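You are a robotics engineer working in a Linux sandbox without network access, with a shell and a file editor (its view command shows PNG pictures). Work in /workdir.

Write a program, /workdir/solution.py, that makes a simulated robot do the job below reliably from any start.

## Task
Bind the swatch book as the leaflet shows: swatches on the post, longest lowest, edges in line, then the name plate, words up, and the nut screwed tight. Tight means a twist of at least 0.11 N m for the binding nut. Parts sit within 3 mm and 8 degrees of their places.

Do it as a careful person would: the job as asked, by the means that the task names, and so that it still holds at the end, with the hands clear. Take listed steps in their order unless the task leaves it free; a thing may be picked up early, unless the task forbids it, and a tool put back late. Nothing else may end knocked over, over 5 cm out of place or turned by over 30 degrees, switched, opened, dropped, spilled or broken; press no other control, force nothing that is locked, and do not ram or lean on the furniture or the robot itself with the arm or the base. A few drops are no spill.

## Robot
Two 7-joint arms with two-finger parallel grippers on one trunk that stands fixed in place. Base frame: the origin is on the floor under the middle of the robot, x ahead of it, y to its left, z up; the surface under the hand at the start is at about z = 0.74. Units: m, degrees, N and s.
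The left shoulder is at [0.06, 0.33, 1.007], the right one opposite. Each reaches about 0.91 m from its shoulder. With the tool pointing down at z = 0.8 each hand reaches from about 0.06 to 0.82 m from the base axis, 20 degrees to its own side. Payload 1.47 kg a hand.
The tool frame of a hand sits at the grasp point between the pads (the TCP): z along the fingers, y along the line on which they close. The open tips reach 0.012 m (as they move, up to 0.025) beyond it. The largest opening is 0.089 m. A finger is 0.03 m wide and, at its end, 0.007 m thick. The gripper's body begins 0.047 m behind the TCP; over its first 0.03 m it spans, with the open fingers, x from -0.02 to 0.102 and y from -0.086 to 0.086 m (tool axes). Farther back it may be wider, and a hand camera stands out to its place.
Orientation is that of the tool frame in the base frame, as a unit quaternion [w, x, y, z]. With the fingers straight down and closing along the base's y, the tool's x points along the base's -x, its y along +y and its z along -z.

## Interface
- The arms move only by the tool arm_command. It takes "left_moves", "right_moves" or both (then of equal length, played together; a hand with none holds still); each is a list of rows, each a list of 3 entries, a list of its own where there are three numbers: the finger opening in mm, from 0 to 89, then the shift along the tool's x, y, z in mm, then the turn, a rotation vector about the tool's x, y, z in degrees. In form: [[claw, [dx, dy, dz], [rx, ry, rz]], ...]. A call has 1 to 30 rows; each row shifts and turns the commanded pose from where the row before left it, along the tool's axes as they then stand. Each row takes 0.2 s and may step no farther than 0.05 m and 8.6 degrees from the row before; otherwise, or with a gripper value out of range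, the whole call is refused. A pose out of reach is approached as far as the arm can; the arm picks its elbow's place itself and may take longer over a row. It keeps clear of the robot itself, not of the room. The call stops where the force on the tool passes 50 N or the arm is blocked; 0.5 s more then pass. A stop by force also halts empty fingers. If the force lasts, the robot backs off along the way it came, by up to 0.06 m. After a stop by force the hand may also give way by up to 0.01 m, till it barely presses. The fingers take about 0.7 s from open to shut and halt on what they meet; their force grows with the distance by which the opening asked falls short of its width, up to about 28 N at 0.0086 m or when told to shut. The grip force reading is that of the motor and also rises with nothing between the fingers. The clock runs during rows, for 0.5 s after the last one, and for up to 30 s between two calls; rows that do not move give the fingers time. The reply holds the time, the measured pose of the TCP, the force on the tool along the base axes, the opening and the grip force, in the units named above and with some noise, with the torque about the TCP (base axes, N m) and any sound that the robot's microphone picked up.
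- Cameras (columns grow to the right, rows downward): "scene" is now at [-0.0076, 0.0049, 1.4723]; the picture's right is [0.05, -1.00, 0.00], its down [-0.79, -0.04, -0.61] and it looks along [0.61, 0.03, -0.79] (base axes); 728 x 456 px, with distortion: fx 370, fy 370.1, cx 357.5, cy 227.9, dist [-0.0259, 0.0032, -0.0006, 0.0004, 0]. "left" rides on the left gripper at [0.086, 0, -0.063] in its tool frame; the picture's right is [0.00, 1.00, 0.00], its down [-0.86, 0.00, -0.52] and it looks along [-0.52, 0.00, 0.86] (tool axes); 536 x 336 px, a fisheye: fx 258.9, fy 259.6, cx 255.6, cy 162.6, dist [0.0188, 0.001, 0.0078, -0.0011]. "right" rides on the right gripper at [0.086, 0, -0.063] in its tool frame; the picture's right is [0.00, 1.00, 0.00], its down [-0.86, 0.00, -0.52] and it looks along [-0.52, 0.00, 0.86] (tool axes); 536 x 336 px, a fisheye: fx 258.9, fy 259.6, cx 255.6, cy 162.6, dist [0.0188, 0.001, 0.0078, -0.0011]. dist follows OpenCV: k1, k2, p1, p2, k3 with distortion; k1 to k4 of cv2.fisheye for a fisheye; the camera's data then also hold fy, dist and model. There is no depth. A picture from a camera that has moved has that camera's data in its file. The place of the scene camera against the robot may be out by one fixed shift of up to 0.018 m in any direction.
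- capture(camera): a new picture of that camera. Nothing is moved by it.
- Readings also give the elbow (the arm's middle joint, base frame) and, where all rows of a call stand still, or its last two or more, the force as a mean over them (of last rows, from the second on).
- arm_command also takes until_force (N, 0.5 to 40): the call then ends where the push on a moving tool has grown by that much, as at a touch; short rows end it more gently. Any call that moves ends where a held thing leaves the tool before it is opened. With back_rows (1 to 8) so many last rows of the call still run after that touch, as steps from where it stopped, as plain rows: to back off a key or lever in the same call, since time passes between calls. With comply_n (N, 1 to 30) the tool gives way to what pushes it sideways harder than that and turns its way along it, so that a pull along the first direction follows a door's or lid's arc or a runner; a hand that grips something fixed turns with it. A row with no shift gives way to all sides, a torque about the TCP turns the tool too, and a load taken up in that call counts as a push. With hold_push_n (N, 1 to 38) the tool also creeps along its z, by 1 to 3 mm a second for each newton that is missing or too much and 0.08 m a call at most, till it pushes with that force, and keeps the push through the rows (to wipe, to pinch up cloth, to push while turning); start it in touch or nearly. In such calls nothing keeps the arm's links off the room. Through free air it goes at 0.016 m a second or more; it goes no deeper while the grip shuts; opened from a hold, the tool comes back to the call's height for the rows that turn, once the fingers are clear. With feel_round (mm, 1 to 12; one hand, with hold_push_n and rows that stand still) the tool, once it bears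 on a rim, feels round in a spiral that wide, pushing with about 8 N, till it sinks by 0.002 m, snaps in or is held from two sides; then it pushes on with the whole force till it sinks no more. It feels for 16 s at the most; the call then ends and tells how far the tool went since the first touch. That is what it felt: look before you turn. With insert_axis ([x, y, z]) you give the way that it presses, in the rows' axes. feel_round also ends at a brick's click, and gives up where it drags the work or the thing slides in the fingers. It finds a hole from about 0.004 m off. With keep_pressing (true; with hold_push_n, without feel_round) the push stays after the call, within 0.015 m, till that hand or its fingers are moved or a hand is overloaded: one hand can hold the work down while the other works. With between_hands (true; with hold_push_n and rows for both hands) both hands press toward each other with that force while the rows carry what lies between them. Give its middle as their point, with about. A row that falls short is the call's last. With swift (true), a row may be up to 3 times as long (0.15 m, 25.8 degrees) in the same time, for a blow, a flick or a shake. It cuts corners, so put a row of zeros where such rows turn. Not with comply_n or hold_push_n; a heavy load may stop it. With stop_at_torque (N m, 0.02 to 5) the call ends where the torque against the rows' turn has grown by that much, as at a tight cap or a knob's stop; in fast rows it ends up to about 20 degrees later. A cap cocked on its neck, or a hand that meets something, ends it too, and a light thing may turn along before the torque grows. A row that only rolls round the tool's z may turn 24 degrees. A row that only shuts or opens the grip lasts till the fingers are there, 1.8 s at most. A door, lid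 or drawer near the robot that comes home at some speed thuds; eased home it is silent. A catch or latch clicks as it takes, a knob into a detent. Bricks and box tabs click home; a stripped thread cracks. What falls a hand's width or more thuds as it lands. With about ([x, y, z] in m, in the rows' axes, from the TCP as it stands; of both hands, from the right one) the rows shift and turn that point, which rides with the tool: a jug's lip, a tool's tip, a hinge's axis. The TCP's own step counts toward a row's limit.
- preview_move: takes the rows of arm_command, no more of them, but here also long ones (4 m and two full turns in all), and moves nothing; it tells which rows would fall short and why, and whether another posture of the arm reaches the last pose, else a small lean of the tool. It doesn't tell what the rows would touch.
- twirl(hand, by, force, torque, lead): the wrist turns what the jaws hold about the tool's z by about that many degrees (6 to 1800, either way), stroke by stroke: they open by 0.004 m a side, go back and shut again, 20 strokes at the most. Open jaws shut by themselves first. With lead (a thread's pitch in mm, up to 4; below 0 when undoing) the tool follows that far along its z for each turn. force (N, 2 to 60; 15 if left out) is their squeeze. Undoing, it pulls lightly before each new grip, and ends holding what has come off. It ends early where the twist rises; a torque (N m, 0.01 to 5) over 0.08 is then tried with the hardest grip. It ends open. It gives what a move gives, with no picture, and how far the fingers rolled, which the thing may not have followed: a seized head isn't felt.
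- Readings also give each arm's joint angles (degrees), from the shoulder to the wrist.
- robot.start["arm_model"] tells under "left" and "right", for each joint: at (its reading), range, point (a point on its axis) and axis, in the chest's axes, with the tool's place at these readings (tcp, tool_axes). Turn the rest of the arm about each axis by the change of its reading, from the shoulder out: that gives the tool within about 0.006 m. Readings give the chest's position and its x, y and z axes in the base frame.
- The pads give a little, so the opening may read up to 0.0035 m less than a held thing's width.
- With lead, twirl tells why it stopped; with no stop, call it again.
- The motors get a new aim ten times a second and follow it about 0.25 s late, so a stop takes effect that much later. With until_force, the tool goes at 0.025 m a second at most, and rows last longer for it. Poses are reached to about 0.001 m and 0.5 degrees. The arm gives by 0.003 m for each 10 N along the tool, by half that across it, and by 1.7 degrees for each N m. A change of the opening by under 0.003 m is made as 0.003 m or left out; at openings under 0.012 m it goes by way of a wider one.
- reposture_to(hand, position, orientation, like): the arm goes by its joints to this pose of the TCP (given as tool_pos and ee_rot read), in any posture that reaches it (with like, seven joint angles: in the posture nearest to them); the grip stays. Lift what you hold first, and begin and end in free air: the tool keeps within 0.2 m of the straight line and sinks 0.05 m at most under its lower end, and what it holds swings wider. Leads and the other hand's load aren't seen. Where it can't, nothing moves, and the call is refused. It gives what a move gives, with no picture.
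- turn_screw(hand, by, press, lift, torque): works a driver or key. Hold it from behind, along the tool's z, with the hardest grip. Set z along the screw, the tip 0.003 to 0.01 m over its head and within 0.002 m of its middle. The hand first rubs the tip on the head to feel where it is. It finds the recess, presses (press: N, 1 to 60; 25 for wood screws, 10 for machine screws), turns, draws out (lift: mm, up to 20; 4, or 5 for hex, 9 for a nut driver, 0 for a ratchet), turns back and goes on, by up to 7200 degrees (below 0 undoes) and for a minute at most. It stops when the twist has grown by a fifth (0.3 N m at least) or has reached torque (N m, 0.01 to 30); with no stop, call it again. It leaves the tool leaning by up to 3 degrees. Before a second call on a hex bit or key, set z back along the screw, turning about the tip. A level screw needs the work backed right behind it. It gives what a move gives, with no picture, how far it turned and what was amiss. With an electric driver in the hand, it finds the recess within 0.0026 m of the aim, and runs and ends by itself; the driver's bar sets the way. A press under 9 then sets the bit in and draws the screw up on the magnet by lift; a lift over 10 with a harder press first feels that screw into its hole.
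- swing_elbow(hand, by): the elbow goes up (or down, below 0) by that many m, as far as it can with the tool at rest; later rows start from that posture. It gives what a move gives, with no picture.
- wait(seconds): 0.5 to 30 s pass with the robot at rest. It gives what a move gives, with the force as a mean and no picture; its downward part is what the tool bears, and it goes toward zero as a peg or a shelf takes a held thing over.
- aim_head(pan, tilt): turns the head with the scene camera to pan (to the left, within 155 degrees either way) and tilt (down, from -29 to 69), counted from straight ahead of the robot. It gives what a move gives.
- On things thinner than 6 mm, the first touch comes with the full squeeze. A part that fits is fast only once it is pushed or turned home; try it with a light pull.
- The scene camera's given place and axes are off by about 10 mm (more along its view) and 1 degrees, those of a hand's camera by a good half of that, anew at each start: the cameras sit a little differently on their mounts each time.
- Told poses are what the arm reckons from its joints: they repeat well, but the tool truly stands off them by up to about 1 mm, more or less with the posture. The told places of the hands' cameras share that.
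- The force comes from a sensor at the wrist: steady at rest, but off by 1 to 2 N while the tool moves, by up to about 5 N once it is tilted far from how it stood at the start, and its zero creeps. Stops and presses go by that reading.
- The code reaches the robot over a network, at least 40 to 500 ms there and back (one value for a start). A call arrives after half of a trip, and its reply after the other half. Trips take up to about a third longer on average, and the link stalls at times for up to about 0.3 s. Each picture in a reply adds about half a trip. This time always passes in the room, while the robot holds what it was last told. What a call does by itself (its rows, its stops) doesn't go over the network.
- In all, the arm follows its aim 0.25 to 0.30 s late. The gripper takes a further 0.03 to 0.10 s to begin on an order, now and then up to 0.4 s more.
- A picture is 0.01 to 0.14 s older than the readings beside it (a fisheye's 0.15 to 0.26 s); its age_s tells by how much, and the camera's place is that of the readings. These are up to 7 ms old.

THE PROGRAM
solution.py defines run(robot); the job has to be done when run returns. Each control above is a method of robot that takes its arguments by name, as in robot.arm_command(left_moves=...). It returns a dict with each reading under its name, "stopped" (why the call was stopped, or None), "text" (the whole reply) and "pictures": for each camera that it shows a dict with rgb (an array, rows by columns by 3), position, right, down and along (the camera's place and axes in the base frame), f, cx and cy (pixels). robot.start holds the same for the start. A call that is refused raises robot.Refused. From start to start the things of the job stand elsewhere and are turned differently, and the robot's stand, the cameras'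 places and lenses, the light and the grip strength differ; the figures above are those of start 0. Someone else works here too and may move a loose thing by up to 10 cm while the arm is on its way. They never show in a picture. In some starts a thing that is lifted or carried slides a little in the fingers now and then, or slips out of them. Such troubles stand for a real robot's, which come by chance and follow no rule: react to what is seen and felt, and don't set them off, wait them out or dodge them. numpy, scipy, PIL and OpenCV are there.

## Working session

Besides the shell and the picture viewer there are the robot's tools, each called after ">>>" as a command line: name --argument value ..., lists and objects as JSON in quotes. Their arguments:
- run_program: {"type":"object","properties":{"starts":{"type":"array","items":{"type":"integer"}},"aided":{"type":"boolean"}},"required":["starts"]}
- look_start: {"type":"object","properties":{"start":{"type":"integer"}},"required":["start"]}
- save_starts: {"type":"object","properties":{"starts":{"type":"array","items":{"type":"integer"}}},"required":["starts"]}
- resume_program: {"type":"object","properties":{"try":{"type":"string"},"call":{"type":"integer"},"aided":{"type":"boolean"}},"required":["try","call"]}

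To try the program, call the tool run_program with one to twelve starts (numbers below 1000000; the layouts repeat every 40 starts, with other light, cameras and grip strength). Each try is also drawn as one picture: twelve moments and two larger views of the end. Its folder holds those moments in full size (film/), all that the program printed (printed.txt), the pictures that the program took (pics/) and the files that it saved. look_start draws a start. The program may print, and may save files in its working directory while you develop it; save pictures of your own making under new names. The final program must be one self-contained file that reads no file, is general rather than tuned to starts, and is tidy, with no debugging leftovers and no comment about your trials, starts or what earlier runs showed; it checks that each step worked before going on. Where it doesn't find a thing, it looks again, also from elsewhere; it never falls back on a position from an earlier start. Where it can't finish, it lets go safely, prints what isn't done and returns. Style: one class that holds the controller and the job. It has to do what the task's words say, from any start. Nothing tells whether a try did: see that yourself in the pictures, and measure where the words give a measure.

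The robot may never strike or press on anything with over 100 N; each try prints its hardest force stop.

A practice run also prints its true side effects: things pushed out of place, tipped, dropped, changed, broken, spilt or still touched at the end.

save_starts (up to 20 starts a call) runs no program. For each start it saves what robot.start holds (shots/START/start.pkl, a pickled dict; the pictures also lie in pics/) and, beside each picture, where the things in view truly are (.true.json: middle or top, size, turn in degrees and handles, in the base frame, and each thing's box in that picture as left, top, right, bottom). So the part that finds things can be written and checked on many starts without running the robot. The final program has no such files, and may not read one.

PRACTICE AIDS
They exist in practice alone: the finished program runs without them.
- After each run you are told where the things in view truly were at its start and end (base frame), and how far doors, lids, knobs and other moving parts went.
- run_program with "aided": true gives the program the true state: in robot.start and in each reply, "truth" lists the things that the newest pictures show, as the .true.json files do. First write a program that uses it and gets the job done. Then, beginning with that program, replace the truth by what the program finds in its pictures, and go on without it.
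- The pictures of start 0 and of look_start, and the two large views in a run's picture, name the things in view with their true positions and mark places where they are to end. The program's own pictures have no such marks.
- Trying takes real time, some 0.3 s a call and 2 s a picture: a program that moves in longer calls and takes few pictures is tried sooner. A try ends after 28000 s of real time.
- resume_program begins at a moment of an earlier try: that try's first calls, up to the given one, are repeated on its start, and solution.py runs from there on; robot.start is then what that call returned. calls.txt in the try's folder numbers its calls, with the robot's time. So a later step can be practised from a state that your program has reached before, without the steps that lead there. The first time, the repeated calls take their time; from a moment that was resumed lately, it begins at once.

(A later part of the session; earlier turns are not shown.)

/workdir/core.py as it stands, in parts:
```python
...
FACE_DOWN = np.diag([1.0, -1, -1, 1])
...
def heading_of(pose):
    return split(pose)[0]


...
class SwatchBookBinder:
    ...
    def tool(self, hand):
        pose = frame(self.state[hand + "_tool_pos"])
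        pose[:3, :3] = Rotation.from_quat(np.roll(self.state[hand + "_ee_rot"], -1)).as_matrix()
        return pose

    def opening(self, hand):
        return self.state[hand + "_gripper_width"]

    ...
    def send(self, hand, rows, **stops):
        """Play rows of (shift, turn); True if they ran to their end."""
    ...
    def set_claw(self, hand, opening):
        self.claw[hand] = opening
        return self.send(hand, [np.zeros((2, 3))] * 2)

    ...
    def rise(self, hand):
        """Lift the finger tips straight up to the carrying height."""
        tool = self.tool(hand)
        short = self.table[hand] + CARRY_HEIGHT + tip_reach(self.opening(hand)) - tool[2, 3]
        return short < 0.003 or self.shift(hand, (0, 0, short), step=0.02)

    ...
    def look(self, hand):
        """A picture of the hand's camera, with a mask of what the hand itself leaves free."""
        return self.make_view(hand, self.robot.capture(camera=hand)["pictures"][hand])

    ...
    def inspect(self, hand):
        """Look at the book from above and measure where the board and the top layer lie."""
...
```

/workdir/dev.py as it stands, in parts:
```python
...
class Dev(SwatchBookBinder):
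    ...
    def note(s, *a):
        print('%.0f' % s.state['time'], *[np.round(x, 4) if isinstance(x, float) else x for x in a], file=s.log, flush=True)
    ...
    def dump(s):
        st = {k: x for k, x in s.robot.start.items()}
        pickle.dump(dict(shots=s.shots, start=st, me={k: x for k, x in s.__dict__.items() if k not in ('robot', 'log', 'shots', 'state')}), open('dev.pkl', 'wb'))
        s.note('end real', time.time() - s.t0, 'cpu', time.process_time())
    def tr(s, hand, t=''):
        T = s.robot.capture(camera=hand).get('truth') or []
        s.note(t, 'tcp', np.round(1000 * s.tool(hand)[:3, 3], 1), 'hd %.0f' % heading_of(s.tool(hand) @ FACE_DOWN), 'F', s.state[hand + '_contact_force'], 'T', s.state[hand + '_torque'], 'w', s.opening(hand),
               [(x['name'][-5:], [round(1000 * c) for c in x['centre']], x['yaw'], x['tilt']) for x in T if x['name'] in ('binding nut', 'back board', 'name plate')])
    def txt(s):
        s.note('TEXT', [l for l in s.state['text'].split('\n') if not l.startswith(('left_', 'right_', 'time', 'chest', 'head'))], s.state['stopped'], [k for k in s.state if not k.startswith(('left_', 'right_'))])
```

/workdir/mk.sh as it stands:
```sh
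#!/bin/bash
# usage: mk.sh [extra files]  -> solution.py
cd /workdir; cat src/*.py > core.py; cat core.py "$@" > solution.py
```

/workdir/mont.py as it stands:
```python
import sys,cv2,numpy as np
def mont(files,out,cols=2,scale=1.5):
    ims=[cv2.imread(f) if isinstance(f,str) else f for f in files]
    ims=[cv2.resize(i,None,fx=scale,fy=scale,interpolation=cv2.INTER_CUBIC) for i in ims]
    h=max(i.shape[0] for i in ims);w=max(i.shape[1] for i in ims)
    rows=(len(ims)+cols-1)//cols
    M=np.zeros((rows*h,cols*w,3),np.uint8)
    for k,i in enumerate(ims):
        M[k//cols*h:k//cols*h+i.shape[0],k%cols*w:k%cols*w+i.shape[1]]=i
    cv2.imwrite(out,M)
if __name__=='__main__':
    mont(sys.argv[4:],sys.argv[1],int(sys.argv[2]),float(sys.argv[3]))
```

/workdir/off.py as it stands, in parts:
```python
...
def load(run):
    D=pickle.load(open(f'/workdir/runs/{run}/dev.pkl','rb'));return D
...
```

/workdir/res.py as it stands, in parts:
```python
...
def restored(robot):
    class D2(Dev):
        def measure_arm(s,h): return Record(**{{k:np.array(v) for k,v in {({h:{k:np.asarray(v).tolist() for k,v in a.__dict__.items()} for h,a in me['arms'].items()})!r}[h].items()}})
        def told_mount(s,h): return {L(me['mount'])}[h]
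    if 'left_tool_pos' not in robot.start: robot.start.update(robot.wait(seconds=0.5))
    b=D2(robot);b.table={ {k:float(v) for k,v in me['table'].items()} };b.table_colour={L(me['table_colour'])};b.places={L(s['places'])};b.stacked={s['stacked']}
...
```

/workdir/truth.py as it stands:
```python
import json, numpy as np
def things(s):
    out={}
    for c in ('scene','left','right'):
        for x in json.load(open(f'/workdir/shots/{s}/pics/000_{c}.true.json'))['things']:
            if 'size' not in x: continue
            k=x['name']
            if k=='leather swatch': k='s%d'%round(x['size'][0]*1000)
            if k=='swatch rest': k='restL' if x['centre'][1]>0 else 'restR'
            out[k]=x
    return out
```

View /workdir/v/lay0.png

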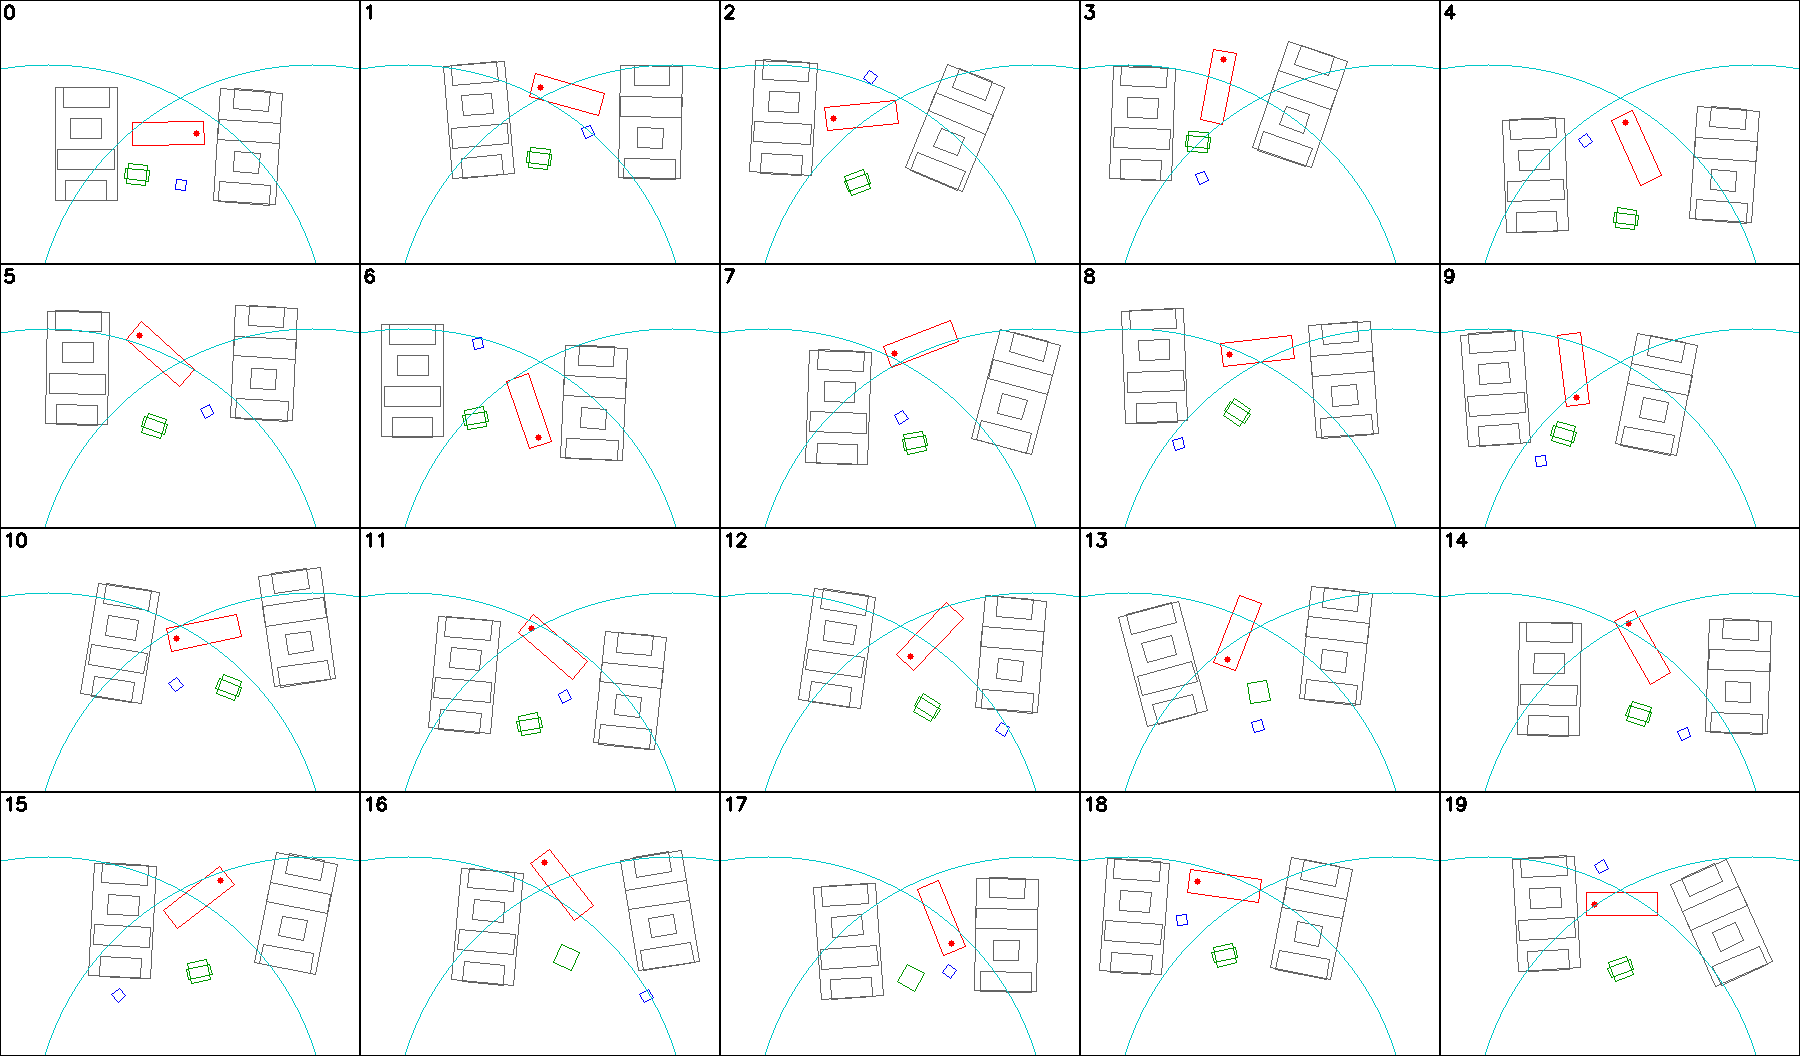

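View /workdir/v/lay1.png

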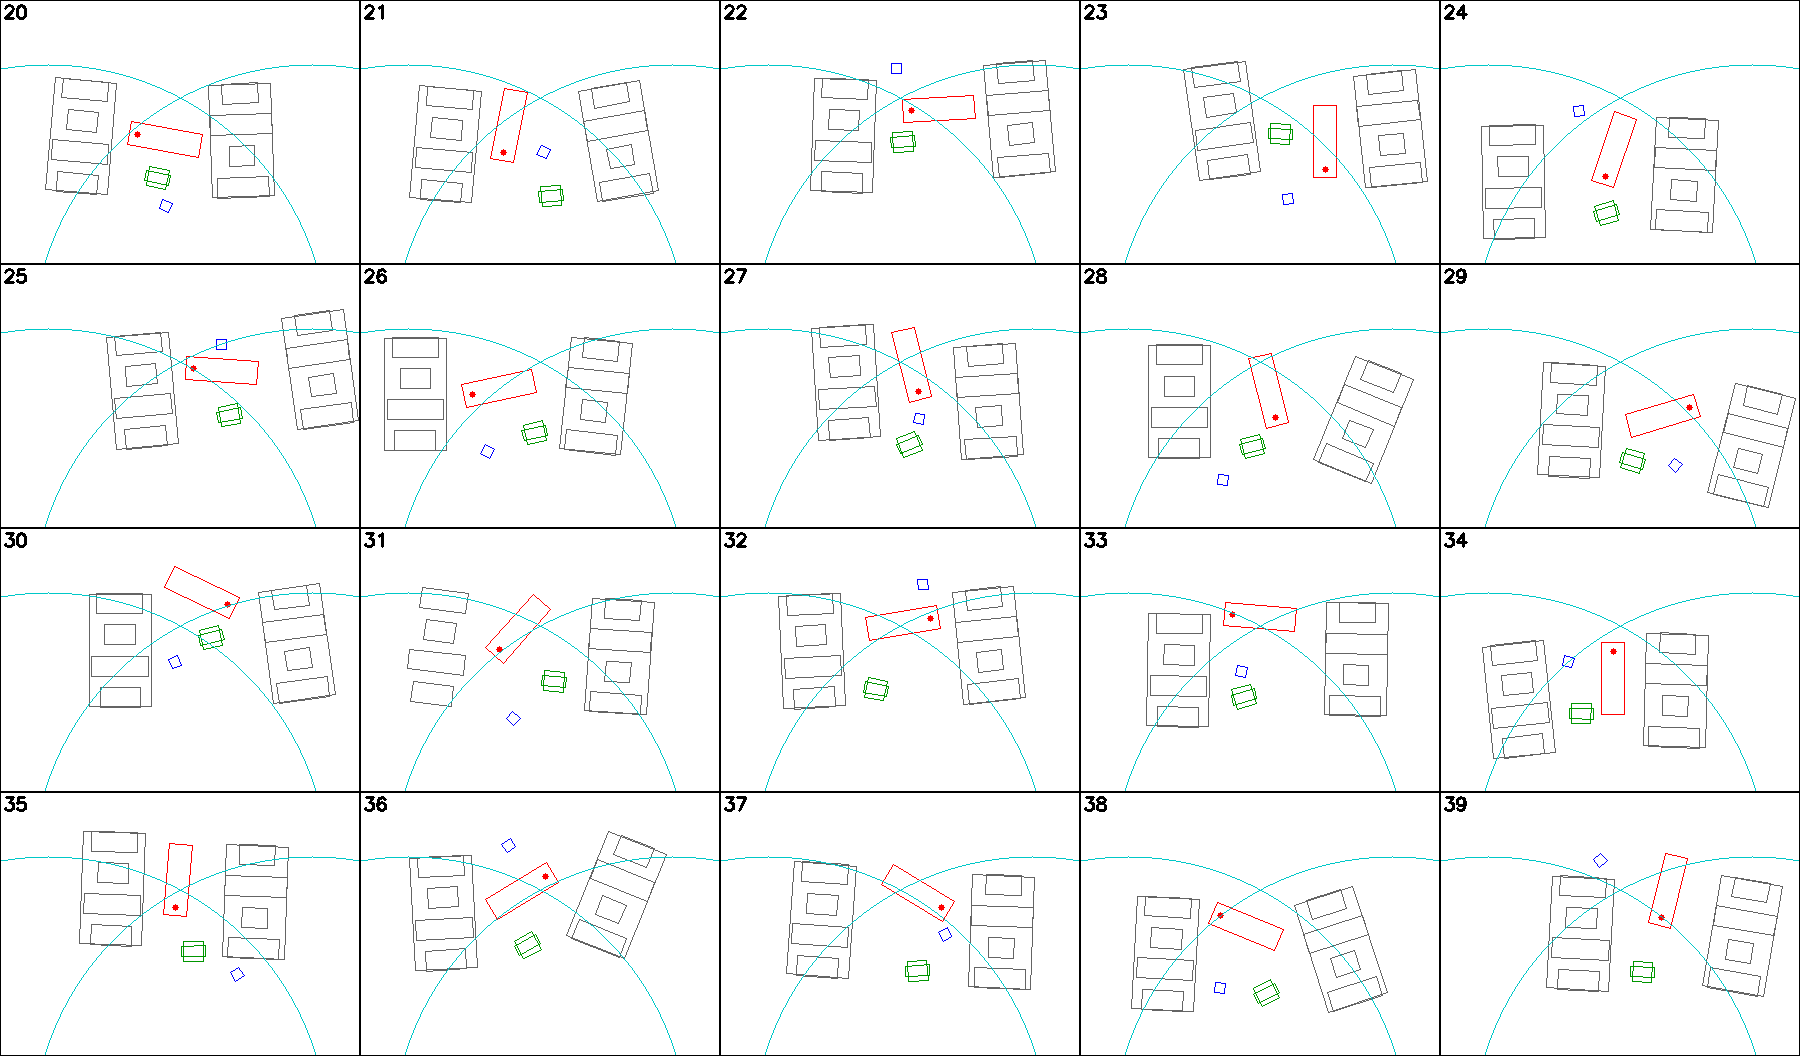

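```bash
cd /workdir && export OMP_NUM_THREADS=1 OPENBLAS_NUM_THREADS=1 && cat > r3.py <<'E'
def run(robot):
    b = restored(robot); hand='right'
    try:
        b.state=robot.arm_command(right_moves=[[18.5,[0,0,0],[0,0,0]]]*3,hold_push_n=4,feel_round=3); b.txt()
        for k in range(13):
            j7=b.state[hand+'_joint angles'][6]
            turn=150-j7; n=int(turn/20)+1
            b.send(hand,[(np.zeros(3),(0,0,turn/n))]*n,hold_push_n=8,stop_at_torque=0.15); b.txt()
            stopped=b.state['stopped']
            b.tr(hand,'stroke %d'%k); b.note(b.state[hand+'_joint angles'])
            b.state=robot.wait(seconds=0.5); b.tr(hand,' rest')
            b.set_claw(hand,0.034); b.tr(hand,' open')
            if stopped: break
            back=b.state[hand+'_joint angles'][6]+150; n=int(back/23)+1
            b.send(hand,[(np.zeros(3),(0,0,-back/n))]*n+[np.zeros((2,3))]); b.tr(hand,' back')
            b.set_claw(hand,0.0); b.tr(hand,' shut')
        b.held[hand]=None; b.rise(hand); b.look(hand); b.stacked=9; b.inspect(hand)
    finally:
        b.dump()
E
python3 res.py 013_start0 6 r3.py
```

```text
call 289 hand right _run_code/<module>/run stacked 9
```

>>> resume_program --try "013_start0" --call 289 --aided true

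```text
start 0: the program ran to its end; ended at 632 s after 32 calls; force stops 0; side effects: none; picture: runs/016_start0/film.png
truly, at the start (base frame, m): back board middle [0.586, 0.029, 0.762], turned 91.0 degrees; leather swatch middle [0.592, -0.173, 0.758], turned -94.0 degrees; leather swatch middle [0.521, 0.235, 0.758], turned -90.0 degrees; leather swatch middle [0.436, -0.161, 0.758], turned -94.0 degrees; leather swatch middle [0.677, 0.235, 0.758], turned -90.0 degrees; leather swatch middle [0.443, 0.234, 0.758], turned -90.0 degrees; leather swatch middle [0.67, -0.179, 0.758], turned -94.0 degrees; leather swatch middle [0.599, 0.235, 0.758], turned -90.0 degrees; leather swatch middle [0.514, -0.167, 0.758], turned -94.0 degrees; name plate middle [0.483, 0.108, 0.758], turned -96.0 degrees; binding nut middle [0.457, -0.002, 0.746], turned 173.0 degrees; swatch rest middle [0.56, 0.235, 0.748], turned -90.0 degrees; plate block middle [0.483, 0.108, 0.748], turned -96.0 degrees; swatch rest middle [0.553, -0.17, 0.748], turned -94.0 degrees; brown mailer left inner wall middle [0.59, -0.391, 0.741], turned to 0.0 degrees (shut 90.0, open 0.0); brown mailer left wall top middle [0.59, -0.425, 0.741], turned to 0.0 degrees (shut 90.0, open 0.0)
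truly, at the end (base frame, m): back board middle [0.589, 0.027, 0.762], turned 93.0 degrees; leather swatch middle [0.588, 0.018, 0.746], turned 93.0 degrees; leather swatch middle [0.589, 0.011, 0.749], turned 93.0 degrees; leather swatch middle [0.59, 0.005, 0.752], turned 92.0 degrees; leather swatch middle [0.589, -0.002, 0.755], turned 93.0 degrees; leather swatch middle [0.589, -0.008, 0.758], turned 94.0 degrees; leather swatch middle [0.59, -0.015, 0.761], turned 93.0 degrees; leather swatch middle [0.591, -0.021, 0.764], turned 92.0 degrees; leather swatch middle [0.582, -0.031, 0.767], turned 128.0 degrees; name plate middle [0.599, -0.045, 0.77], turned -21.0 degrees; binding nut middle [0.592, -0.043, 0.784], turned 58.0 degrees; plate block middle [0.483, 0.108, 0.748], turned -96.0 degrees; swatch rest middle [0.553, -0.17, 0.748], turned -94.0 degrees; pronged buckle middle [0.61, 0.62, 0.762], turned -2.0 degrees; swatch rest middle [0.56, 0.235, 0.748], turned -90.0 degrees; leaflet middle [0.877, -0.052, 0.873], turned -90.0 degrees
truly, parts that move: brown mailer left inner wall turns from 90 (shut) to 0 (open) degrees: 0 at the start, 0 to 0 on the way, 0 at the end; brown mailer left wall top turns from 90 (shut) to 0 (open) degrees: 0 at the start, 0 to 0 on the way, 0 at the end
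```

```bash
cd /workdir && cut -c1-420 runs/016_start0/dev.txt
```

```text
584 TEXT ["right joints allow a turn about the tool's z of: [200.0, -210.0]", 'the right tool went since the first touch: [-0.0004, -0.0007, -0.0051]', 'stopped in row 3 (right hand): it sank and bears again, or is held from two sides; the commanded pose is now the measured one'] stopped in row 3 (right hand): it sank and bears again, or is held from two sides; the commanded pose is now the measured one ['stopped', '
587 TEXT ["right joints allow a turn about the tool's z of: [60.0, -350.0]"] None ['stopped', 'text', 'time', "right joints allow a turn about the tool's z of", 'chest position', 'chest axes', 'head pan, tilt', 'truth', 'pictures']
587 stroke 0 tcp [589.5 -41.6 807.4] hd -111 F [-2.2, -1.4, 5.5] T [0.04, 0.07, 0.02] w 0.0245 [('board', [589, 28, 762], 91.0, 0), ('plate', [589, -33, 770], 91.0, 0), ('g nut', [590, -42, 785], 23.0, 0)]
587 [33.8, 36.0, -6.4, 94.1, 5.1, 50.1, 136.4]
589  rest tcp [589.8 -41.5 807.4] hd -111 F [-1.4, -1.2, 5.3] T [0.06, 0.08, 0.02] w 0.0245 [('board', [589, 28, 762], 91.0, 0), ('plate', [590, -33, 770], 91.0, 0), ('g nut', [590, -42, 785], 23.0, 0)]
592  open tcp [590.  -41.5 807.4] hd -111 F [-0.1, -0.7, -0.2] T [0.1, 0.0, 0.0] w 0.0336 [('board', [589, 28, 762], 91.0, 0), ('plate', [590, -33, 770], 91.0, 0), ('g nut', [590, -42, 785], 22.0, 0)]
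596  back tcp [589.6 -41.4 803.3] hd 176 F [-0.3, -0.7, -0.1] T [0.11, -0.03, 0.0] w 0.0336 [('board', [589, 28, 762], 91.0, 0), ('plate', [590, -33, 770], 91.0, 0), ('g nut', [590, -42, 785], 22.0, 0)]
598  shut tcp [589.2 -41.3 802.8] hd 176 F [-0.6, -0.5, 0.0] T [0.07, 0.06, 0.01] w 0.0247 [('board', [589, 28, 762], 91.0, 0), ('plate', [591, -33, 770], 91.0, 0), ('g nut', [591, -42, 785], 22.0, 0)]
602 TEXT ["right joints allow a turn about the tool's z of: [80.0, -330.0]"] None ['stopped', 'text', 'time', "right joints allow a turn about the tool's z of", 'chest position', 'chest axes', 'head pan, tilt', 'truth', 'pictures']
602 stroke 1 tcp [591.1 -42.1 801.7] hd -99 F [-1.3, -2.5, 7.3] T [0.08, -0.01, 0.02] w 0.0247 [('board', [590, 29, 762], 91.0, 0), ('plate', [591, -32, 770], 91.0, 0), ('g nut', [592, -41, 784], 107.0, 0)]
602 [35.0, 36.6, -7.9, 94.2, 6.3, 49.2, 123.8]
604  rest tcp [591.2 -41.9 801.7] hd -99 F [-0.5, -1.9, 6.6] T [0.08, -0.01, 0.02] w 0.0247 [('board', [590, 29, 762], 91.0, 0), ('plate', [591, -32, 770], 91.0, 0), ('g nut', [592, -41, 784], 107.0, 0)]
607  open tcp [591.1 -41.9 801.8] hd -99 F [0.0, -0.7, 0.0] T [0.11, 0.01, 0.0] w 0.0336 [('board', [590, 29, 762], 91.0, 0), ('plate', [591, -32, 770], 91.0, 0), ('g nut', [592, -41, 784], 107.0, 0)]
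611  back tcp [589.3 -41.  797. ] hd 175 F [0.2, -1.1, 3.2] T [0.07, 0.07, 0.02] w 0.0336 [('board', [590, 29, 762], 91.0, 0), ('plate', [599, -44, 770], -22.0, 0), ('g nut', [591, -41, 784], 107.0, 0)]
614  shut tcp [589.6 -41.  797.6] hd 175 F [-0.3, -1.4, 3.8] T [0.06, 0.07, 0.0] w 0.0245 [('board', [590, 29, 762], 91.0, 0), ('plate', [599, -44, 770], -22.0, 0), ('g nut', [591, -41, 784], 107.0, 0)]
616 stop right stopped in row 3 (right hand): the torque grew by the amount asked; th F [-1.2, -0.5, 1.7] p [0.5901, -0.041, 0.7975]
616 TEXT ["right joints allow a turn about the tool's z of: [300.0, -110.0]", 'stopped in row 3 (right hand): the torque grew by the amount asked; the commanded pose is now the measured one'] stopped in row 3 (right hand): the torque grew by the amount asked; the commanded pose is now the measured one ['stopped', 'text', 'time', "right joints allow a turn about the tool's z of", 'chest position', 'chest axes', 'head 
616 stroke 2 tcp [590.1 -41.  797.5] hd 127 F [-1.2, -0.5, 1.7] T [0.13, 0.1, 0.03] w 0.0245 [('board', [588, 27, 762], 93.0, 0), ('plate', [599, -45, 770], -21.0, 0), ('g nut', [591, -43, 784], 58.0, 0)]
616 [1.0, 42.7, 34.6, 92.8, -28.6, 53.5, -81.6]
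618  rest tcp [590.9 -41.1 797.4] hd 127 F [-0.6, -0.4, 0.2] T [0.06, 0.12, 0.01] w 0.0245 [('board', [588, 27, 762], 93.0, 0), ('plate', [599, -45, 770], -21.0, 0), ('g nut', [592, -43, 784], 58.0, 0)]
621  open tcp [590.9 -41.2 797.4] hd 127 F [0.0, -0.7, 0.0] T [0.11, 0.01, 0.0] w 0.0343 [('board', [589, 27, 762], 93.0, 0), ('plate', [599, -45, 770], -21.0, 0), ('g nut', [592, -43, 784], 58.0, 0)]
622 look 0 right _run_code/<module>/run j [  0  40  36  92 -27  56 -82]
631 look 1 right run/inspect/look_at j [ 35  33  -2  77   1  69 121]
631 book [ 2.01 -1.24  1.33] -87.9989 0.7320523 [0.99 0.8  0.54 0.22 0.69 0.76 0.11 0.92 0.73 0.76]
631 layer name plate [-0.33  0.16 27.2 ] 23.5896 0.44454104
631 end real 139.5633 cpu 0.7998
```

```bash
cd /workdir && export OMP_NUM_THREADS=1 OPENBLAS_NUM_THREADS=1 && cat > r3.py <<'E'
def run(robot):
    b = restored(robot); hand='right'
    Z=np.zeros(3)
    def st(t): b.note(t,'tcp',np.round(1000*b.tool(hand)[:3,3],1),'hd %.0f'%heading_of(b.tool(hand)@FACE_DOWN),'F',b.state[hand+'_contact_force'],'T',b.state[hand+'_torque'],'w',b.opening(hand),b.state[hand+'_gripper_force'],'j7',b.state[hand+'_joint angles'][6])
    try:
        b.state=robot.arm_command(right_moves=[[18.5,[0,0,0],[0,0,0]]]*3,hold_push_n=4,feel_round=3); st('felt')
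        z0=b.tool(hand)[2,3]; total=0
        for k in range(13):
            j7=b.state[hand+'_joint angles'][6]
            turn=150-j7; n=int(turn/20)+1
            b.send(hand,[((0,0,0.002),Z)]*2+[(Z,Z)]); st('pushed')
            ok=b.send(hand,[((0,0,0.001*turn/n/360),(0,0,turn/n))]*n,stop_at_torque=0.07)
            total+=turn
            b.tr(hand,'stroke %d %d'%(k,total))
            if not ok: break
            b.send(hand,[((0,0,-0.004),Z)]); st('eased')
            b.set_claw(hand,0.034)
            back=b.state[hand+'_joint angles'][6]+150; n=int(back/23)+1
            b.send(hand,[(Z,(0,0,-back/n))]*n+[(Z,Z)]); st(' back')
            b.set_claw(hand,0.0)
        b.state=robot.wait(seconds=0.5); st('rest')
    finally:
        b.dump()
E
python3 res.py 013_start0 6 r3.py
```

```text
call 289 hand right _run_code/<module>/run stacked 9
```

>>> resume_program --try "013_start0" --call 289 --aided true

```text
start 0: the program ran to its end; ended at 688 s after 54 calls; force stops 0; side effects: sw nut is still touched; picture: runs/017_start0/film.png
truly, at the start (base frame, m): back board middle [0.586, 0.029, 0.762], turned 91.0 degrees; leather swatch middle [0.592, -0.173, 0.758], turned -94.0 degrees; leather swatch middle [0.521, 0.235, 0.758], turned -90.0 degrees; leather swatch middle [0.436, -0.161, 0.758], turned -94.0 degrees; leather swatch middle [0.677, 0.235, 0.758], turned -90.0 degrees; leather swatch middle [0.443, 0.234, 0.758], turned -90.0 degrees; leather swatch middle [0.67, -0.179, 0.758], turned -94.0 degrees; leather swatch middle [0.599, 0.235, 0.758], turned -90.0 degrees; leather swatch middle [0.514, -0.167, 0.758], turned -94.0 degrees; name plate middle [0.483, 0.108, 0.758], turned -96.0 degrees; binding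 nut middle [0.457, -0.002, 0.746], turned 173.0 degrees; swatch rest middle [0.56, 0.235, 0.748], turned -90.0 degrees; plate block middle [0.483, 0.108, 0.748], turned -96.0 degrees; swatch rest middle [0.553, -0.17, 0.748], turned -94.0 degrees; brown mailer left inner wall middle [0.59, -0.391, 0.741], turned to 0.0 degrees (shut 90.0, open 0.0); brown mailer left wall top middle [0.59, -0.425, 0.741], turned to 0.0 degrees (shut 90.0, open 0.0)
truly, at the end (base frame, m): back board middle [0.589, 0.028, 0.762], turned 90.0 degrees; leather swatch middle [0.589, 0.019, 0.746], turned 91.0 degrees; leather swatch middle [0.589, 0.013, 0.749], turned 90.0 degrees; leather swatch middle [0.589, 0.007, 0.752], turned 90.0 degrees; leather swatch middle [0.589, 0.0, 0.755], turned 91.0 degrees; leather swatch middle [0.589, -0.007, 0.758], turned 91.0 degrees; leather swatch middle [0.589, -0.013, 0.761], turned 91.0 degrees; leather swatch middle [0.59, -0.02, 0.764], turned 89.0 degrees; leather swatch middle [0.589, -0.026, 0.767], turned 91.0 degrees; name plate middle [0.589, -0.033, 0.771], turned 90.0 degrees; binding nut middle [0.59, -0.042, 0.78], turned 108.0 degrees; swatch rest middle [0.553, -0.17, 0.748], turned -94.0 degrees; plate block middle [0.483, 0.108, 0.748], turned -96.0 degrees; leaflet middle [0.877, -0.052, 0.873], turned -90.0 degrees; swatch rest middle [0.56, 0.235, 0.748], turned -90.0 degrees; pronged buckle middle [0.61, 0.62, 0.762], turned -2.0 degrees
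truly, parts that move: brown mailer left inner wall turns from 90 (shut) to 0 (open) degrees: 0 at the start, 0 to 0 on the way, 0 at the end; brown mailer left wall top turns from 90 (shut) to 0 (open) degrees: 0 at the start, 0 to 0 on the way, 0 at the end
```

```bash
cd /workdir && cut -c1-260 runs/017_start0/dev.txt; tail -3 runs/017_start0/calls.txt | cut -c1-200
```

```text
584 felt tcp [588.9 -41.7 807.8] hd 29 F [-0.3, -1.1, 0.8] T [0.11, 0.02, 0.0] w 0.0245 16.7 j7 10.3
586 pushed tcp [589.1 -41.5 807.8] hd 29 F [-2.7, -2.6, 6.7] T [0.05, 0.11, 0.02] w 0.0245 17.0 j7 10.3
588 stroke 0 139 tcp [589.6 -41.5 807.2] hd -111 F [-1.8, -1.4, 5.8] T [0.03, 0.04, 0.01] w 0.0245 [('board', [589, 28, 762], 91.0, 0), ('plate', [590, -33, 770], 91.0, 0), ('g nut', [590, -42, 785], 23.0, 0)]
590 eased tcp [589.1 -41.7 807.2] hd -111 F [0.9, -0.1, 0.5] T [0.08, -0.03, -0.02] w 0.0245 17.1 j7 136.5
595  back tcp [589.6 -41.7 807. ] hd 175 F [0.0, -0.8, -0.1] T [0.12, 0.02, -0.01] w 0.0336 0.0 j7 -124.1
599 pushed tcp [589.5 -41.6 807.2] hd 175 F [-2.5, -3.3, 7.0] T [0.14, 0.11, 0.01] w 0.0247 27.9 j7 -124.1
603 stroke 1 413 tcp [590.3 -41.1 806.1] hd -98 F [-1.4, -2.1, 5.8] T [0.1, 0.17, 0.02] w 0.0247 [('board', [589, 29, 762], 91.0, 0), ('plate', [590, -32, 770], 91.0, 0), ('g nut', [591, -41, 784], 109.0, 0)]
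605 eased tcp [590.  -41.4 806.2] hd -98 F [1.2, 0.3, 1.5] T [0.17, 0.03, -0.02] w 0.0247 27.6 j7 125.0
610  back tcp [589.1 -41.5 805.6] hd 176 F [-0.6, -0.8, -0.5] T [0.11, -0.06, 0.0] w 0.0341 0.1 j7 -125.0
613 pushed tcp [589.3 -41.8 805.7] hd 176 F [-2.5, -3.0, 6.7] T [0.1, 0.1, 0.02] w 0.0247 27.9 j7 -125.0
617 stroke 2 688 tcp [590.2 -42.1 804.8] hd -98 F [-1.9, -2.9, 6.0] T [0.09, 0.14, 0.02] w 0.0247 [('board', [589, 28, 762], 91.0, 0), ('plate', [590, -33, 770], 91.0, 0), ('g nut', [591, -42, 783], -166.0, 0)]
619 eased tcp [589.8 -42.  804.9] hd -98 F [1.1, -0.4, 0.4] T [0.13, 0.01, -0.02] w 0.0247 27.9 j7 124.5
624  back tcp [589.1 -41.7 803.8] hd 176 F [0.1, -0.7, -0.2] T [0.11, 0.03, 0.0] w 0.0336 0.0 j7 -124.9
627 pushed tcp [589.3 -41.3 804. ] hd 176 F [-2.3, -2.7, 6.6] T [0.07, 0.15, 0.02] w 0.0245 27.7 j7 -124.8
631 stroke 3 963 tcp [590.1 -41.4 802.8] hd -99 F [-1.0, -1.5, 5.2] T [0.05, 0.14, 0.02] w 0.0245 [('board', [589, 28, 762], 91.0, 0), ('plate', [590, -33, 770], 91.0, 0), ('g nut', [590, -42, 782], -82.0, 0)]
633 eased tcp [589.3 -41.6 803.1] hd -99 F [1.1, -0.3, 0.1] T [0.08, 0.02, -0.01] w 0.0245 28.6 j7 124.8
638  back tcp [589.3 -41.5 802.8] hd 176 F [0.0, -0.8, -0.1] T [0.13, 0.01, 0.0] w 0.0343 0.0 j7 -124.8
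641 pushed tcp [589.4 -41.3 802.8] hd 176 F [-2.4, -2.7, 6.8] T [0.05, 0.11, 0.01] w 0.0245 28.2 j7 -124.8
645 stroke 4 1238 tcp [589.9 -41.1 801.3] hd -99 F [-0.8, -1.5, 5.6] T [0.04, 0.14, 0.01] w 0.0245 [('board', [589, 29, 762], 91.0, 0), ('plate', [590, -33, 771], 90.0, 0), ('g nut', [590, -41, 782], 4.0, 0)]
647 eased tcp [589.  -41.9 801.4] hd -99 F [0.2, -0.7, 0.7] T [0.16, 0.03, 0.0] w 0.0245 27.7 j7 125.0
652  back tcp [588.9 -41.8 801. ] hd 177 F [0.4, -0.5, 0.1] T [0.08, 0.07, 0.0] w 0.0343 0.1 j7 -125.4
655 pushed tcp [589.2 -41.7 801.1] hd 177 F [-2.4, -2.6, 6.9] T [0.05, 0.11, 0.01] w 0.0247 28.1 j7 -125.3
660 stroke 5 1513 tcp [590.3 -41.1 800. ] hd -99 F [-1.0, -1.9, 5.8] T [0.06, 0.12, 0.02] w 0.0245 [('board', [590, 29, 762], 91.0, 0), ('plate', [590, -33, 771], 90.0, 0), ('g nut', [590, -41, 781], 90.0, 0)]
662 eased tcp [589.5 -41.7 800. ] hd -99 F [0.8, -0.1, 0.4] T [0.17, -0.02, 0.0] w 0.0245 27.4 j7 124.9
667  back tcp [589.1 -41.5 800.1] hd 176 F [0.6, -0.5, -0.1] T [0.08, 0.1, 0.0] w 0.0343 0.1 j7 -125.0
670 pushed tcp [589.3 -41.3 800.2] hd 176 F [-2.2, -2.4, 6.8] T [0.01, 0.16, 0.02] w 0.0247 27.4 j7 -124.9
674 stroke 6 1788 tcp [590.1 -41.5 799.2] hd -99 F [-1.3, -2.4, 7.3] T [0.16, 0.23, 0.02] w 0.0247 [('board', [589, 29, 762], 91.0, 0), ('plate', [590, -33, 771], 91.0, 0), ('g nut', [591, -41, 780], 176.0, 0)]
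676 eased tcp [590.1 -41.4 799.2] hd -99 F [1.9, -0.8, 1.8] T [0.17, 0.06, -0.02] w 0.0247 27.6 j7 124.1
681  back tcp [589.  -41.9 798.6] hd 175 F [0.3, -0.6, -0.1] T [0.09, 0.04, 0.0] w 0.0336 0.0 j7 -123.9
684 pushed tcp [589.1 -41.7 798.6] hd 175 F [-2.0, -2.6, 7.1] T [0.08, 0.16, 0.02] w 0.0247 28.1 j7 -123.9
686 stop right stopped in row 5 (right hand): the torque grew by the amount asked; th F [0.8, -0.4, 0.7] p [0.5895, -0.0413, 0.7984]
686 stroke 7 2062 tcp [589.5 -41.3 798.4] hd 108 F [0.8, -0.4, 0.7] T [0.09, 0.07, 0.02] w 0.0247 [('board', [589, 28, 762], 90.0, 0), ('plate', [589, -33, 771], 90.0, 0), ('g nut', [590, -42, 780], 108.0, 0)]
688 rest tcp [589.4 -41.2 798.4] hd 108 F [0.9, -1.1, 0.1] T [0.07, 0.09, 0.01] w 0.0247 27.8 j7 -63.3
688 end real 240.6425 cpu 0.6458
341 686.1 s arm_command
342 686.5 s capture
343 688.1 s wait
```

```bash
cd /workdir && export OMP_NUM_THREADS=1 OPENBLAS_NUM_THREADS=1 && cat > r3.py <<'E'
def run(robot):
    b = restored(robot); hand='right'
    Z=np.zeros(3)
    try:
        b.claw[hand]=0
        b.send(hand,[((0,0,0.002),Z)]*4+[(Z,Z)]*2); b.tr(hand,'pushed')
        for k in range(22):
            ok=b.send(hand,[(Z,(0,0,5))]+[(Z,Z)]*2)
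            b.tr(hand,'%d'%(5*k+5))
            if abs(b.state[hand+'_torque'][2])>0.3: break
        b.send(hand,[(Z,(0,0,-1))]+[((0,0,-0.002),Z)]*4+[(Z,Z)]*2); b.tr(hand,'eased')
        b.set_claw(hand,0.034); b.tr(hand,'open')
        b.held[hand]=None; b.rise(hand); b.stacked=9; b.inspect(hand)
    finally:
        b.dump()
E
python3 res.py 013_start0 6 r3.py
```

```text
call 289 hand right _run_code/<module>/run stacked 9
```

>>> resume_program --try "017_start0" --call 343 --aided true

```text
start 0: the program ran to its end; ended at 751 s after 53 calls; force stops 0; side effects: none; picture: runs/018_start0/film.png
truly, at the start (base frame, m): back board middle [0.586, 0.029, 0.762], turned 91.0 degrees; leather swatch middle [0.592, -0.173, 0.758], turned -94.0 degrees; leather swatch middle [0.521, 0.235, 0.758], turned -90.0 degrees; leather swatch middle [0.436, -0.161, 0.758], turned -94.0 degrees; leather swatch middle [0.677, 0.235, 0.758], turned -90.0 degrees; leather swatch middle [0.443, 0.234, 0.758], turned -90.0 degrees; leather swatch middle [0.67, -0.179, 0.758], turned -94.0 degrees; leather swatch middle [0.599, 0.235, 0.758], turned -90.0 degrees; leather swatch middle [0.514, -0.167, 0.758], turned -94.0 degrees; name plate middle [0.483, 0.108, 0.758], turned -96.0 degrees; binding nut middle [0.457, -0.002, 0.746], turned 173.0 degrees; swatch rest middle [0.56, 0.235, 0.748], turned -90.0 degrees; plate block middle [0.483, 0.108, 0.748], turned -96.0 degrees; swatch rest middle [0.553, -0.17, 0.748], turned -94.0 degrees; brown mailer left inner wall middle [0.59, -0.391, 0.741], turned to 0.0 degrees (shut 90.0, open 0.0); brown mailer left wall top middle [0.59, -0.425, 0.741], turned to 0.0 degrees (shut 90.0, open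 0.0)
truly, at the end (base frame, m): back board middle [0.602, 0.027, 0.762], turned 80.0 degrees; leather swatch middle [0.6, 0.018, 0.746], turned 80.0 degrees; leather swatch middle [0.6, 0.012, 0.749], turned 80.0 degrees; leather swatch middle [0.599, 0.006, 0.752], turned 79.0 degrees; leather swatch middle [0.597, 0.0, 0.755], turned 80.0 degrees; leather swatch middle [0.596, -0.007, 0.758], turned 80.0 degrees; leather swatch middle [0.595, -0.013, 0.761], turned 80.0 degrees; leather swatch middle [0.594, -0.02, 0.764], turned 78.0 degrees; leather swatch middle [0.592, -0.026, 0.767], turned 80.0 degrees; name plate middle [0.592, -0.033, 0.771], turned 77.0 degrees; binding nut middle [0.59, -0.041, 0.78], turned 0.0 degrees; plate block middle [0.483, 0.108, 0.748], turned -96.0 degrees; swatch rest middle [0.553, -0.17, 0.748], turned -94.0 degrees; swatch rest middle [0.56, 0.235, 0.748], turned -90.0 degrees; pronged buckle middle [0.61, 0.62, 0.762], turned -2.0 degrees; leaflet middle [0.877, -0.052, 0.873], turned -90.0 degrees
truly, parts that move: brown mailer left inner wall turns from 90 (shut) to 0 (open) degrees: 0 at the start, 0 to 0 on the way, 0 at the end; brown mailer left wall top turns from 90 (shut) to 0 (open) degrees: 0 at the start, 0 to 0 on the way, 0 at the end
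```

```bash
cd /workdir && cut -c1-260 runs/018_start0/dev.txt
```

```text
690 pushed tcp [590.7 -40.1 798.3] hd 108 F [-3.6, -3.7, 12.5] T [-0.01, 0.27, 0.03] w 0.0247 [('board', [590, 29, 762], 91.0, 0), ('plate', [590, -32, 771], 90.0, 0), ('g nut', [591, -41, 780], 108.0, 0)]
692 5 tcp [591.2 -39.6 798. ] hd 103 F [-2.3, -2.9, 11.8] T [0.01, 0.28, 0.06] w 0.0247 [('board', [591, 30, 762], 91.0, 0), ('plate', [591, -31, 771], 90.0, 0), ('g nut', [592, -40, 780], 103.0, 0)]
695 10 tcp [591.4 -39.3 798. ] hd 98 F [-0.4, -2.1, 11.4] T [-0.09, 0.34, 0.05] w 0.0247 [('board', [591, 30, 762], 91.0, 0), ('plate', [591, -31, 771], 90.0, 0), ('g nut', [592, -40, 780], 98.0, 0)]
697 15 tcp [591.6 -39.2 798. ] hd 93 F [-0.4, -1.0, 11.1] T [-0.06, 0.31, 0.07] w 0.0247 [('board', [592, 30, 762], 90.0, 0), ('plate', [591, -31, 771], 90.0, 0), ('g nut', [592, -40, 780], 94.0, 0)]
699 20 tcp [591.7 -39.1 798. ] hd 88 F [-0.5, -1.6, 10.8] T [0.0, 0.28, 0.06] w 0.0247 [('board', [592, 30, 762], 90.0, 0), ('plate', [592, -31, 771], 90.0, 0), ('g nut', [592, -40, 780], 89.0, 0)]
701 25 tcp [592.2 -39.5 798.1] hd 83 F [0.1, -1.1, 10.8] T [-0.06, 0.34, 0.08] w 0.0247 [('board', [593, 30, 762], 89.0, 0), ('plate', [592, -31, 771], 89.0, 0), ('g nut', [592, -40, 780], 83.0, 0)]
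703 30 tcp [592.4 -39.4 798.1] hd 78 F [-0.4, -1.4, 10.6] T [-0.03, 0.31, 0.06] w 0.0247 [('board', [594, 30, 762], 89.0, 0), ('plate', [592, -31, 771], 89.0, 0), ('g nut', [592, -40, 780], 78.0, 0)]
706 35 tcp [592.7 -40.4 798.1] hd 73 F [1.3, -1.8, 10.2] T [-0.07, 0.2, 0.06] w 0.0247 [('board', [597, 29, 762], 87.0, 0), ('plate', [593, -32, 771], 86.0, 0), ('g nut', [593, -41, 780], 73.0, 0)]
708 40 tcp [592.7 -40.4 798.1] hd 68 F [0.5, -3.0, 10.3] T [-0.02, 0.17, 0.06] w 0.0247 [('board', [598, 29, 762], 86.0, 0), ('plate', [593, -32, 771], 85.0, 0), ('g nut', [593, -41, 780], 69.0, 0)]
710 45 tcp [592.7 -40.5 798.1] hd 63 F [0.9, -2.1, 10.6] T [-0.02, 0.13, 0.05] w 0.0247 [('board', [599, 29, 762], 85.0, 0), ('plate', [593, -32, 771], 85.0, 0), ('g nut', [593, -41, 780], 64.0, 0)]
712 50 tcp [592.4 -40.3 798.1] hd 58 F [1.1, -1.5, 10.6] T [-0.01, 0.33, 0.07] w 0.0247 [('board', [599, 29, 762], 85.0, 0), ('plate', [593, -32, 771], 84.0, 0), ('g nut', [593, -41, 780], 59.0, 0)]
714 55 tcp [592.3 -40.2 798.1] hd 53 F [0.9, -2.0, 10.6] T [0.01, 0.3, 0.08] w 0.0247 [('board', [599, 29, 762], 85.0, 0), ('plate', [593, -32, 771], 84.0, 0), ('g nut', [592, -41, 780], 54.0, 0)]
716 60 tcp [592.2 -40.  798.1] hd 48 F [0.5, -1.8, 10.5] T [-0.01, 0.23, 0.06] w 0.0247 [('board', [599, 29, 762], 84.0, 0), ('plate', [593, -31, 771], 84.0, 0), ('g nut', [592, -40, 780], 49.0, 0)]
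719 65 tcp [592.2 -39.8 798.3] hd 43 F [0.2, -1.8, 10.0] T [-0.02, 0.24, 0.07] w 0.0247 [('board', [600, 29, 762], 84.0, 0), ('plate', [593, -31, 771], 84.0, 0), ('g nut', [592, -40, 780], 44.0, 0)]
721 70 tcp [592.2 -39.6 798.3] hd 38 F [0.2, -1.9, 10.1] T [0.0, 0.21, 0.06] w 0.0247 [('board', [600, 30, 762], 84.0, 0), ('plate', [593, -31, 771], 84.0, 0), ('g nut', [592, -40, 780], 39.0, 0)]
723 75 tcp [592.3 -39.3 798.3] hd 33 F [-1.1, -2.3, 10.6] T [-0.01, 0.27, 0.08] w 0.0247 [('board', [600, 30, 762], 84.0, 0), ('plate', [593, -31, 771], 83.0, 0), ('g nut', [592, -40, 780], 34.0, 0)]
725 80 tcp [592.5 -39.3 798.1] hd 28 F [0.6, -0.9, 9.6] T [0.15, 0.14, 0.03] w 0.0247 [('board', [600, 30, 762], 84.0, 0), ('plate', [593, -31, 771], 83.0, 0), ('g nut', [593, -40, 780], 29.0, 0)]
728 85 tcp [592.6 -40.  798.2] hd 23 F [0.4, -2.1, 10.0] T [-0.02, 0.08, 0.07] w 0.0247 [('board', [603, 29, 762], 82.0, 0), ('plate', [594, -32, 771], 81.0, 0), ('g nut', [593, -41, 780], 24.0, 0)]
730 90 tcp [592.6 -39.8 798.1] hd 18 F [0.5, -1.6, 10.0] T [-0.06, 0.12, 0.04] w 0.0247 [('board', [603, 29, 762], 81.0, 0), ('plate', [594, -31, 771], 81.0, 0), ('g nut', [593, -40, 780], 19.0, 0)]
732 95 tcp [592.4 -39.7 798.1] hd 13 F [0.5, -1.7, 10.4] T [-0.02, 0.22, 0.1] w 0.0247 [('board', [603, 29, 762], 81.0, 0), ('plate', [594, -31, 771], 80.0, 0), ('g nut', [593, -40, 780], 14.0, 0)]
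734 100 tcp [592.5 -39.7 798.2] hd 8 F [0.6, -1.8, 10.3] T [-0.04, 0.14, 0.04] w 0.0247 [('board', [605, 29, 762], 80.0, 0), ('plate', [594, -31, 771], 78.0, 0), ('g nut', [593, -40, 780], 9.0, 0)]
736 105 tcp [592.5 -39.5 798.1] hd 3 F [0.2, -1.4, 10.4] T [-0.05, 0.08, 0.04] w 0.0247 [('board', [605, 29, 762], 80.0, 0), ('plate', [594, -31, 771], 78.0, 0), ('g nut', [593, -40, 780], 4.0, 0)]
738 110 tcp [592.6 -39.3 797.8] hd -2 F [0.4, -1.8, 10.4] T [-0.05, 0.06, 0.06] w 0.0247 [('board', [605, 29, 762], 80.0, 0), ('plate', [594, -31, 771], 77.0, 0), ('g nut', [593, -40, 780], -1.0, 0)]
742 eased tcp [590.2 -41.1 798.2] hd -1 F [0.4, 0.1, 0.2] T [0.1, -0.06, 0.02] w 0.0247 [('board', [602, 28, 762], 80.0, 0), ('plate', [592, -33, 771], 77.0, 0), ('g nut', [590, -41, 780], 0.0, 0)]
744 open tcp [590.2 -41.2 798.2] hd -1 F [0.1, -0.6, 0.1] T [0.08, 0.02, 0.0] w 0.0336 [('board', [602, 27, 762], 80.0, 0), ('plate', [592, -33, 771], 77.0, 0), ('g nut', [590, -41, 780], 0.0, 0)]
750 look 0 right run/inspect/look_at j [ 36  34  -4  76   2  70 121]
750 book [1.9  0.36 0.46] -100.0283 0.8897059 [1.   0.88 0.68 0.37 0.77 0.77 0.13 0.93 0.97 0.91]
750 layer name plate [-0.32 -0.46 27.2 ] -2.2921 1.0
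750 end real 506.177 cpu 1.1479
```

```bash
cd /workdir && cut -c1-330 runs/015_start0/dev.txt; python3 - <<'E'
import cv2
from off import *
D=load('018_start0');im=D['shots'][0]['pic']['rgb'][...,::-1]
cv2.imwrite('v/a.png',cv2.resize(im,None,fx=2.5,fy=2.5,interpolation=cv2.INTER_CUBIC))
E
```

```text
584 TEXT ["right joints allow a turn about the tool's z of: [200.0, -210.0]", 'the right tool went since the first touch: [-0.0004, -0.0007, -0.0051]', 'stopped in row 3 (right hand): it sank and bears again, or is held from two sides; the commanded pose is now the measured one'] stopped in row 3 (right hand): it sank and bears 
624 TEXT ['fingers rolled: 720.0', 'strokes: 5'] None ['stopped', 'text', 'time', 'chest position', 'chest axes', 'head pan, tilt', 'fingers rolled', 'strokes', 'truth', 'pictures']
624 twirl tcp [586.6 -42.8 805.8] hd -152 F [0.3, -0.7, -0.4] T [0.11, 0.05, 0.0] w 0.0377 [('board', [598, 26, 762], 81.0, 0), ('plate', [588, -35, 770], 81.0, 0), ('g nut', [587, -43, 783], 163.0, 0)]
624 [45.0, 37.4, -20.1, 94.2, 15.8, 51.5, 170.4]
674 TEXT ['fingers rolled: 720.0', 'strokes: 5'] None ['stopped', 'text', 'time', 'chest position', 'chest axes', 'head pan, tilt', 'fingers rolled', 'strokes', 'truth', 'pictures']
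674 twirl tcp [586.8 -42.6 803.7] hd -152 F [0.1, -0.7, 0.0] T [0.11, 0.03, 0.0] w 0.0377 [('board', [613, 21, 762], 67.0, 0), ('plate', [589, -36, 771], 68.0, 0), ('g nut', [586, -44, 781], 163.0, 0)]
674 [47.7, 38.0, -23.2, 94.7, 18.3, 50.9, 169.4]
722 TEXT ['fingers rolled: 720.0', 'strokes: 5'] None ['stopped', 'text', 'time', 'chest position', 'chest axes', 'head pan, tilt', 'fingers rolled', 'strokes', 'truth', 'pictures']
722 twirl tcp [586.7 -41.6 801.5] hd -153 F [0.5, -0.4, 0.0] T [0.06, 0.08, 0.0] w 0.0377 [('board', [621, 18, 762], 60.0, 0), ('plate', [591, -35, 771], 60.0, 0), ('g nut', [586, -43, 779], 163.0, 0)]
722 [49.0, 38.6, -24.6, 94.5, 19.0, 50.9, 169.7]
770 TEXT ['fingers rolled: 720.0', 'strokes: 5'] None ['stopped', 'text', 'time', 'chest position', 'chest axes', 'head pan, tilt', 'fingers rolled', 'strokes', 'truth', 'pictures']
770 twirl tcp [586.4 -41.2 801.3] hd -153 F [0.2, -0.7, -0.1] T [0.1, 0.03, 0.0] w 0.0377 [('board', [560, 23, 762], 112.0, 0), ('plate', [583, -34, 771], 112.0, 0), ('g nut', [586, -42, 779], 164.0, 0)]
770 [48.9, 38.8, -24.7, 94.2, 19.9, 51.4, 169.4]
770 end real 386.3286 cpu 0.6323
```

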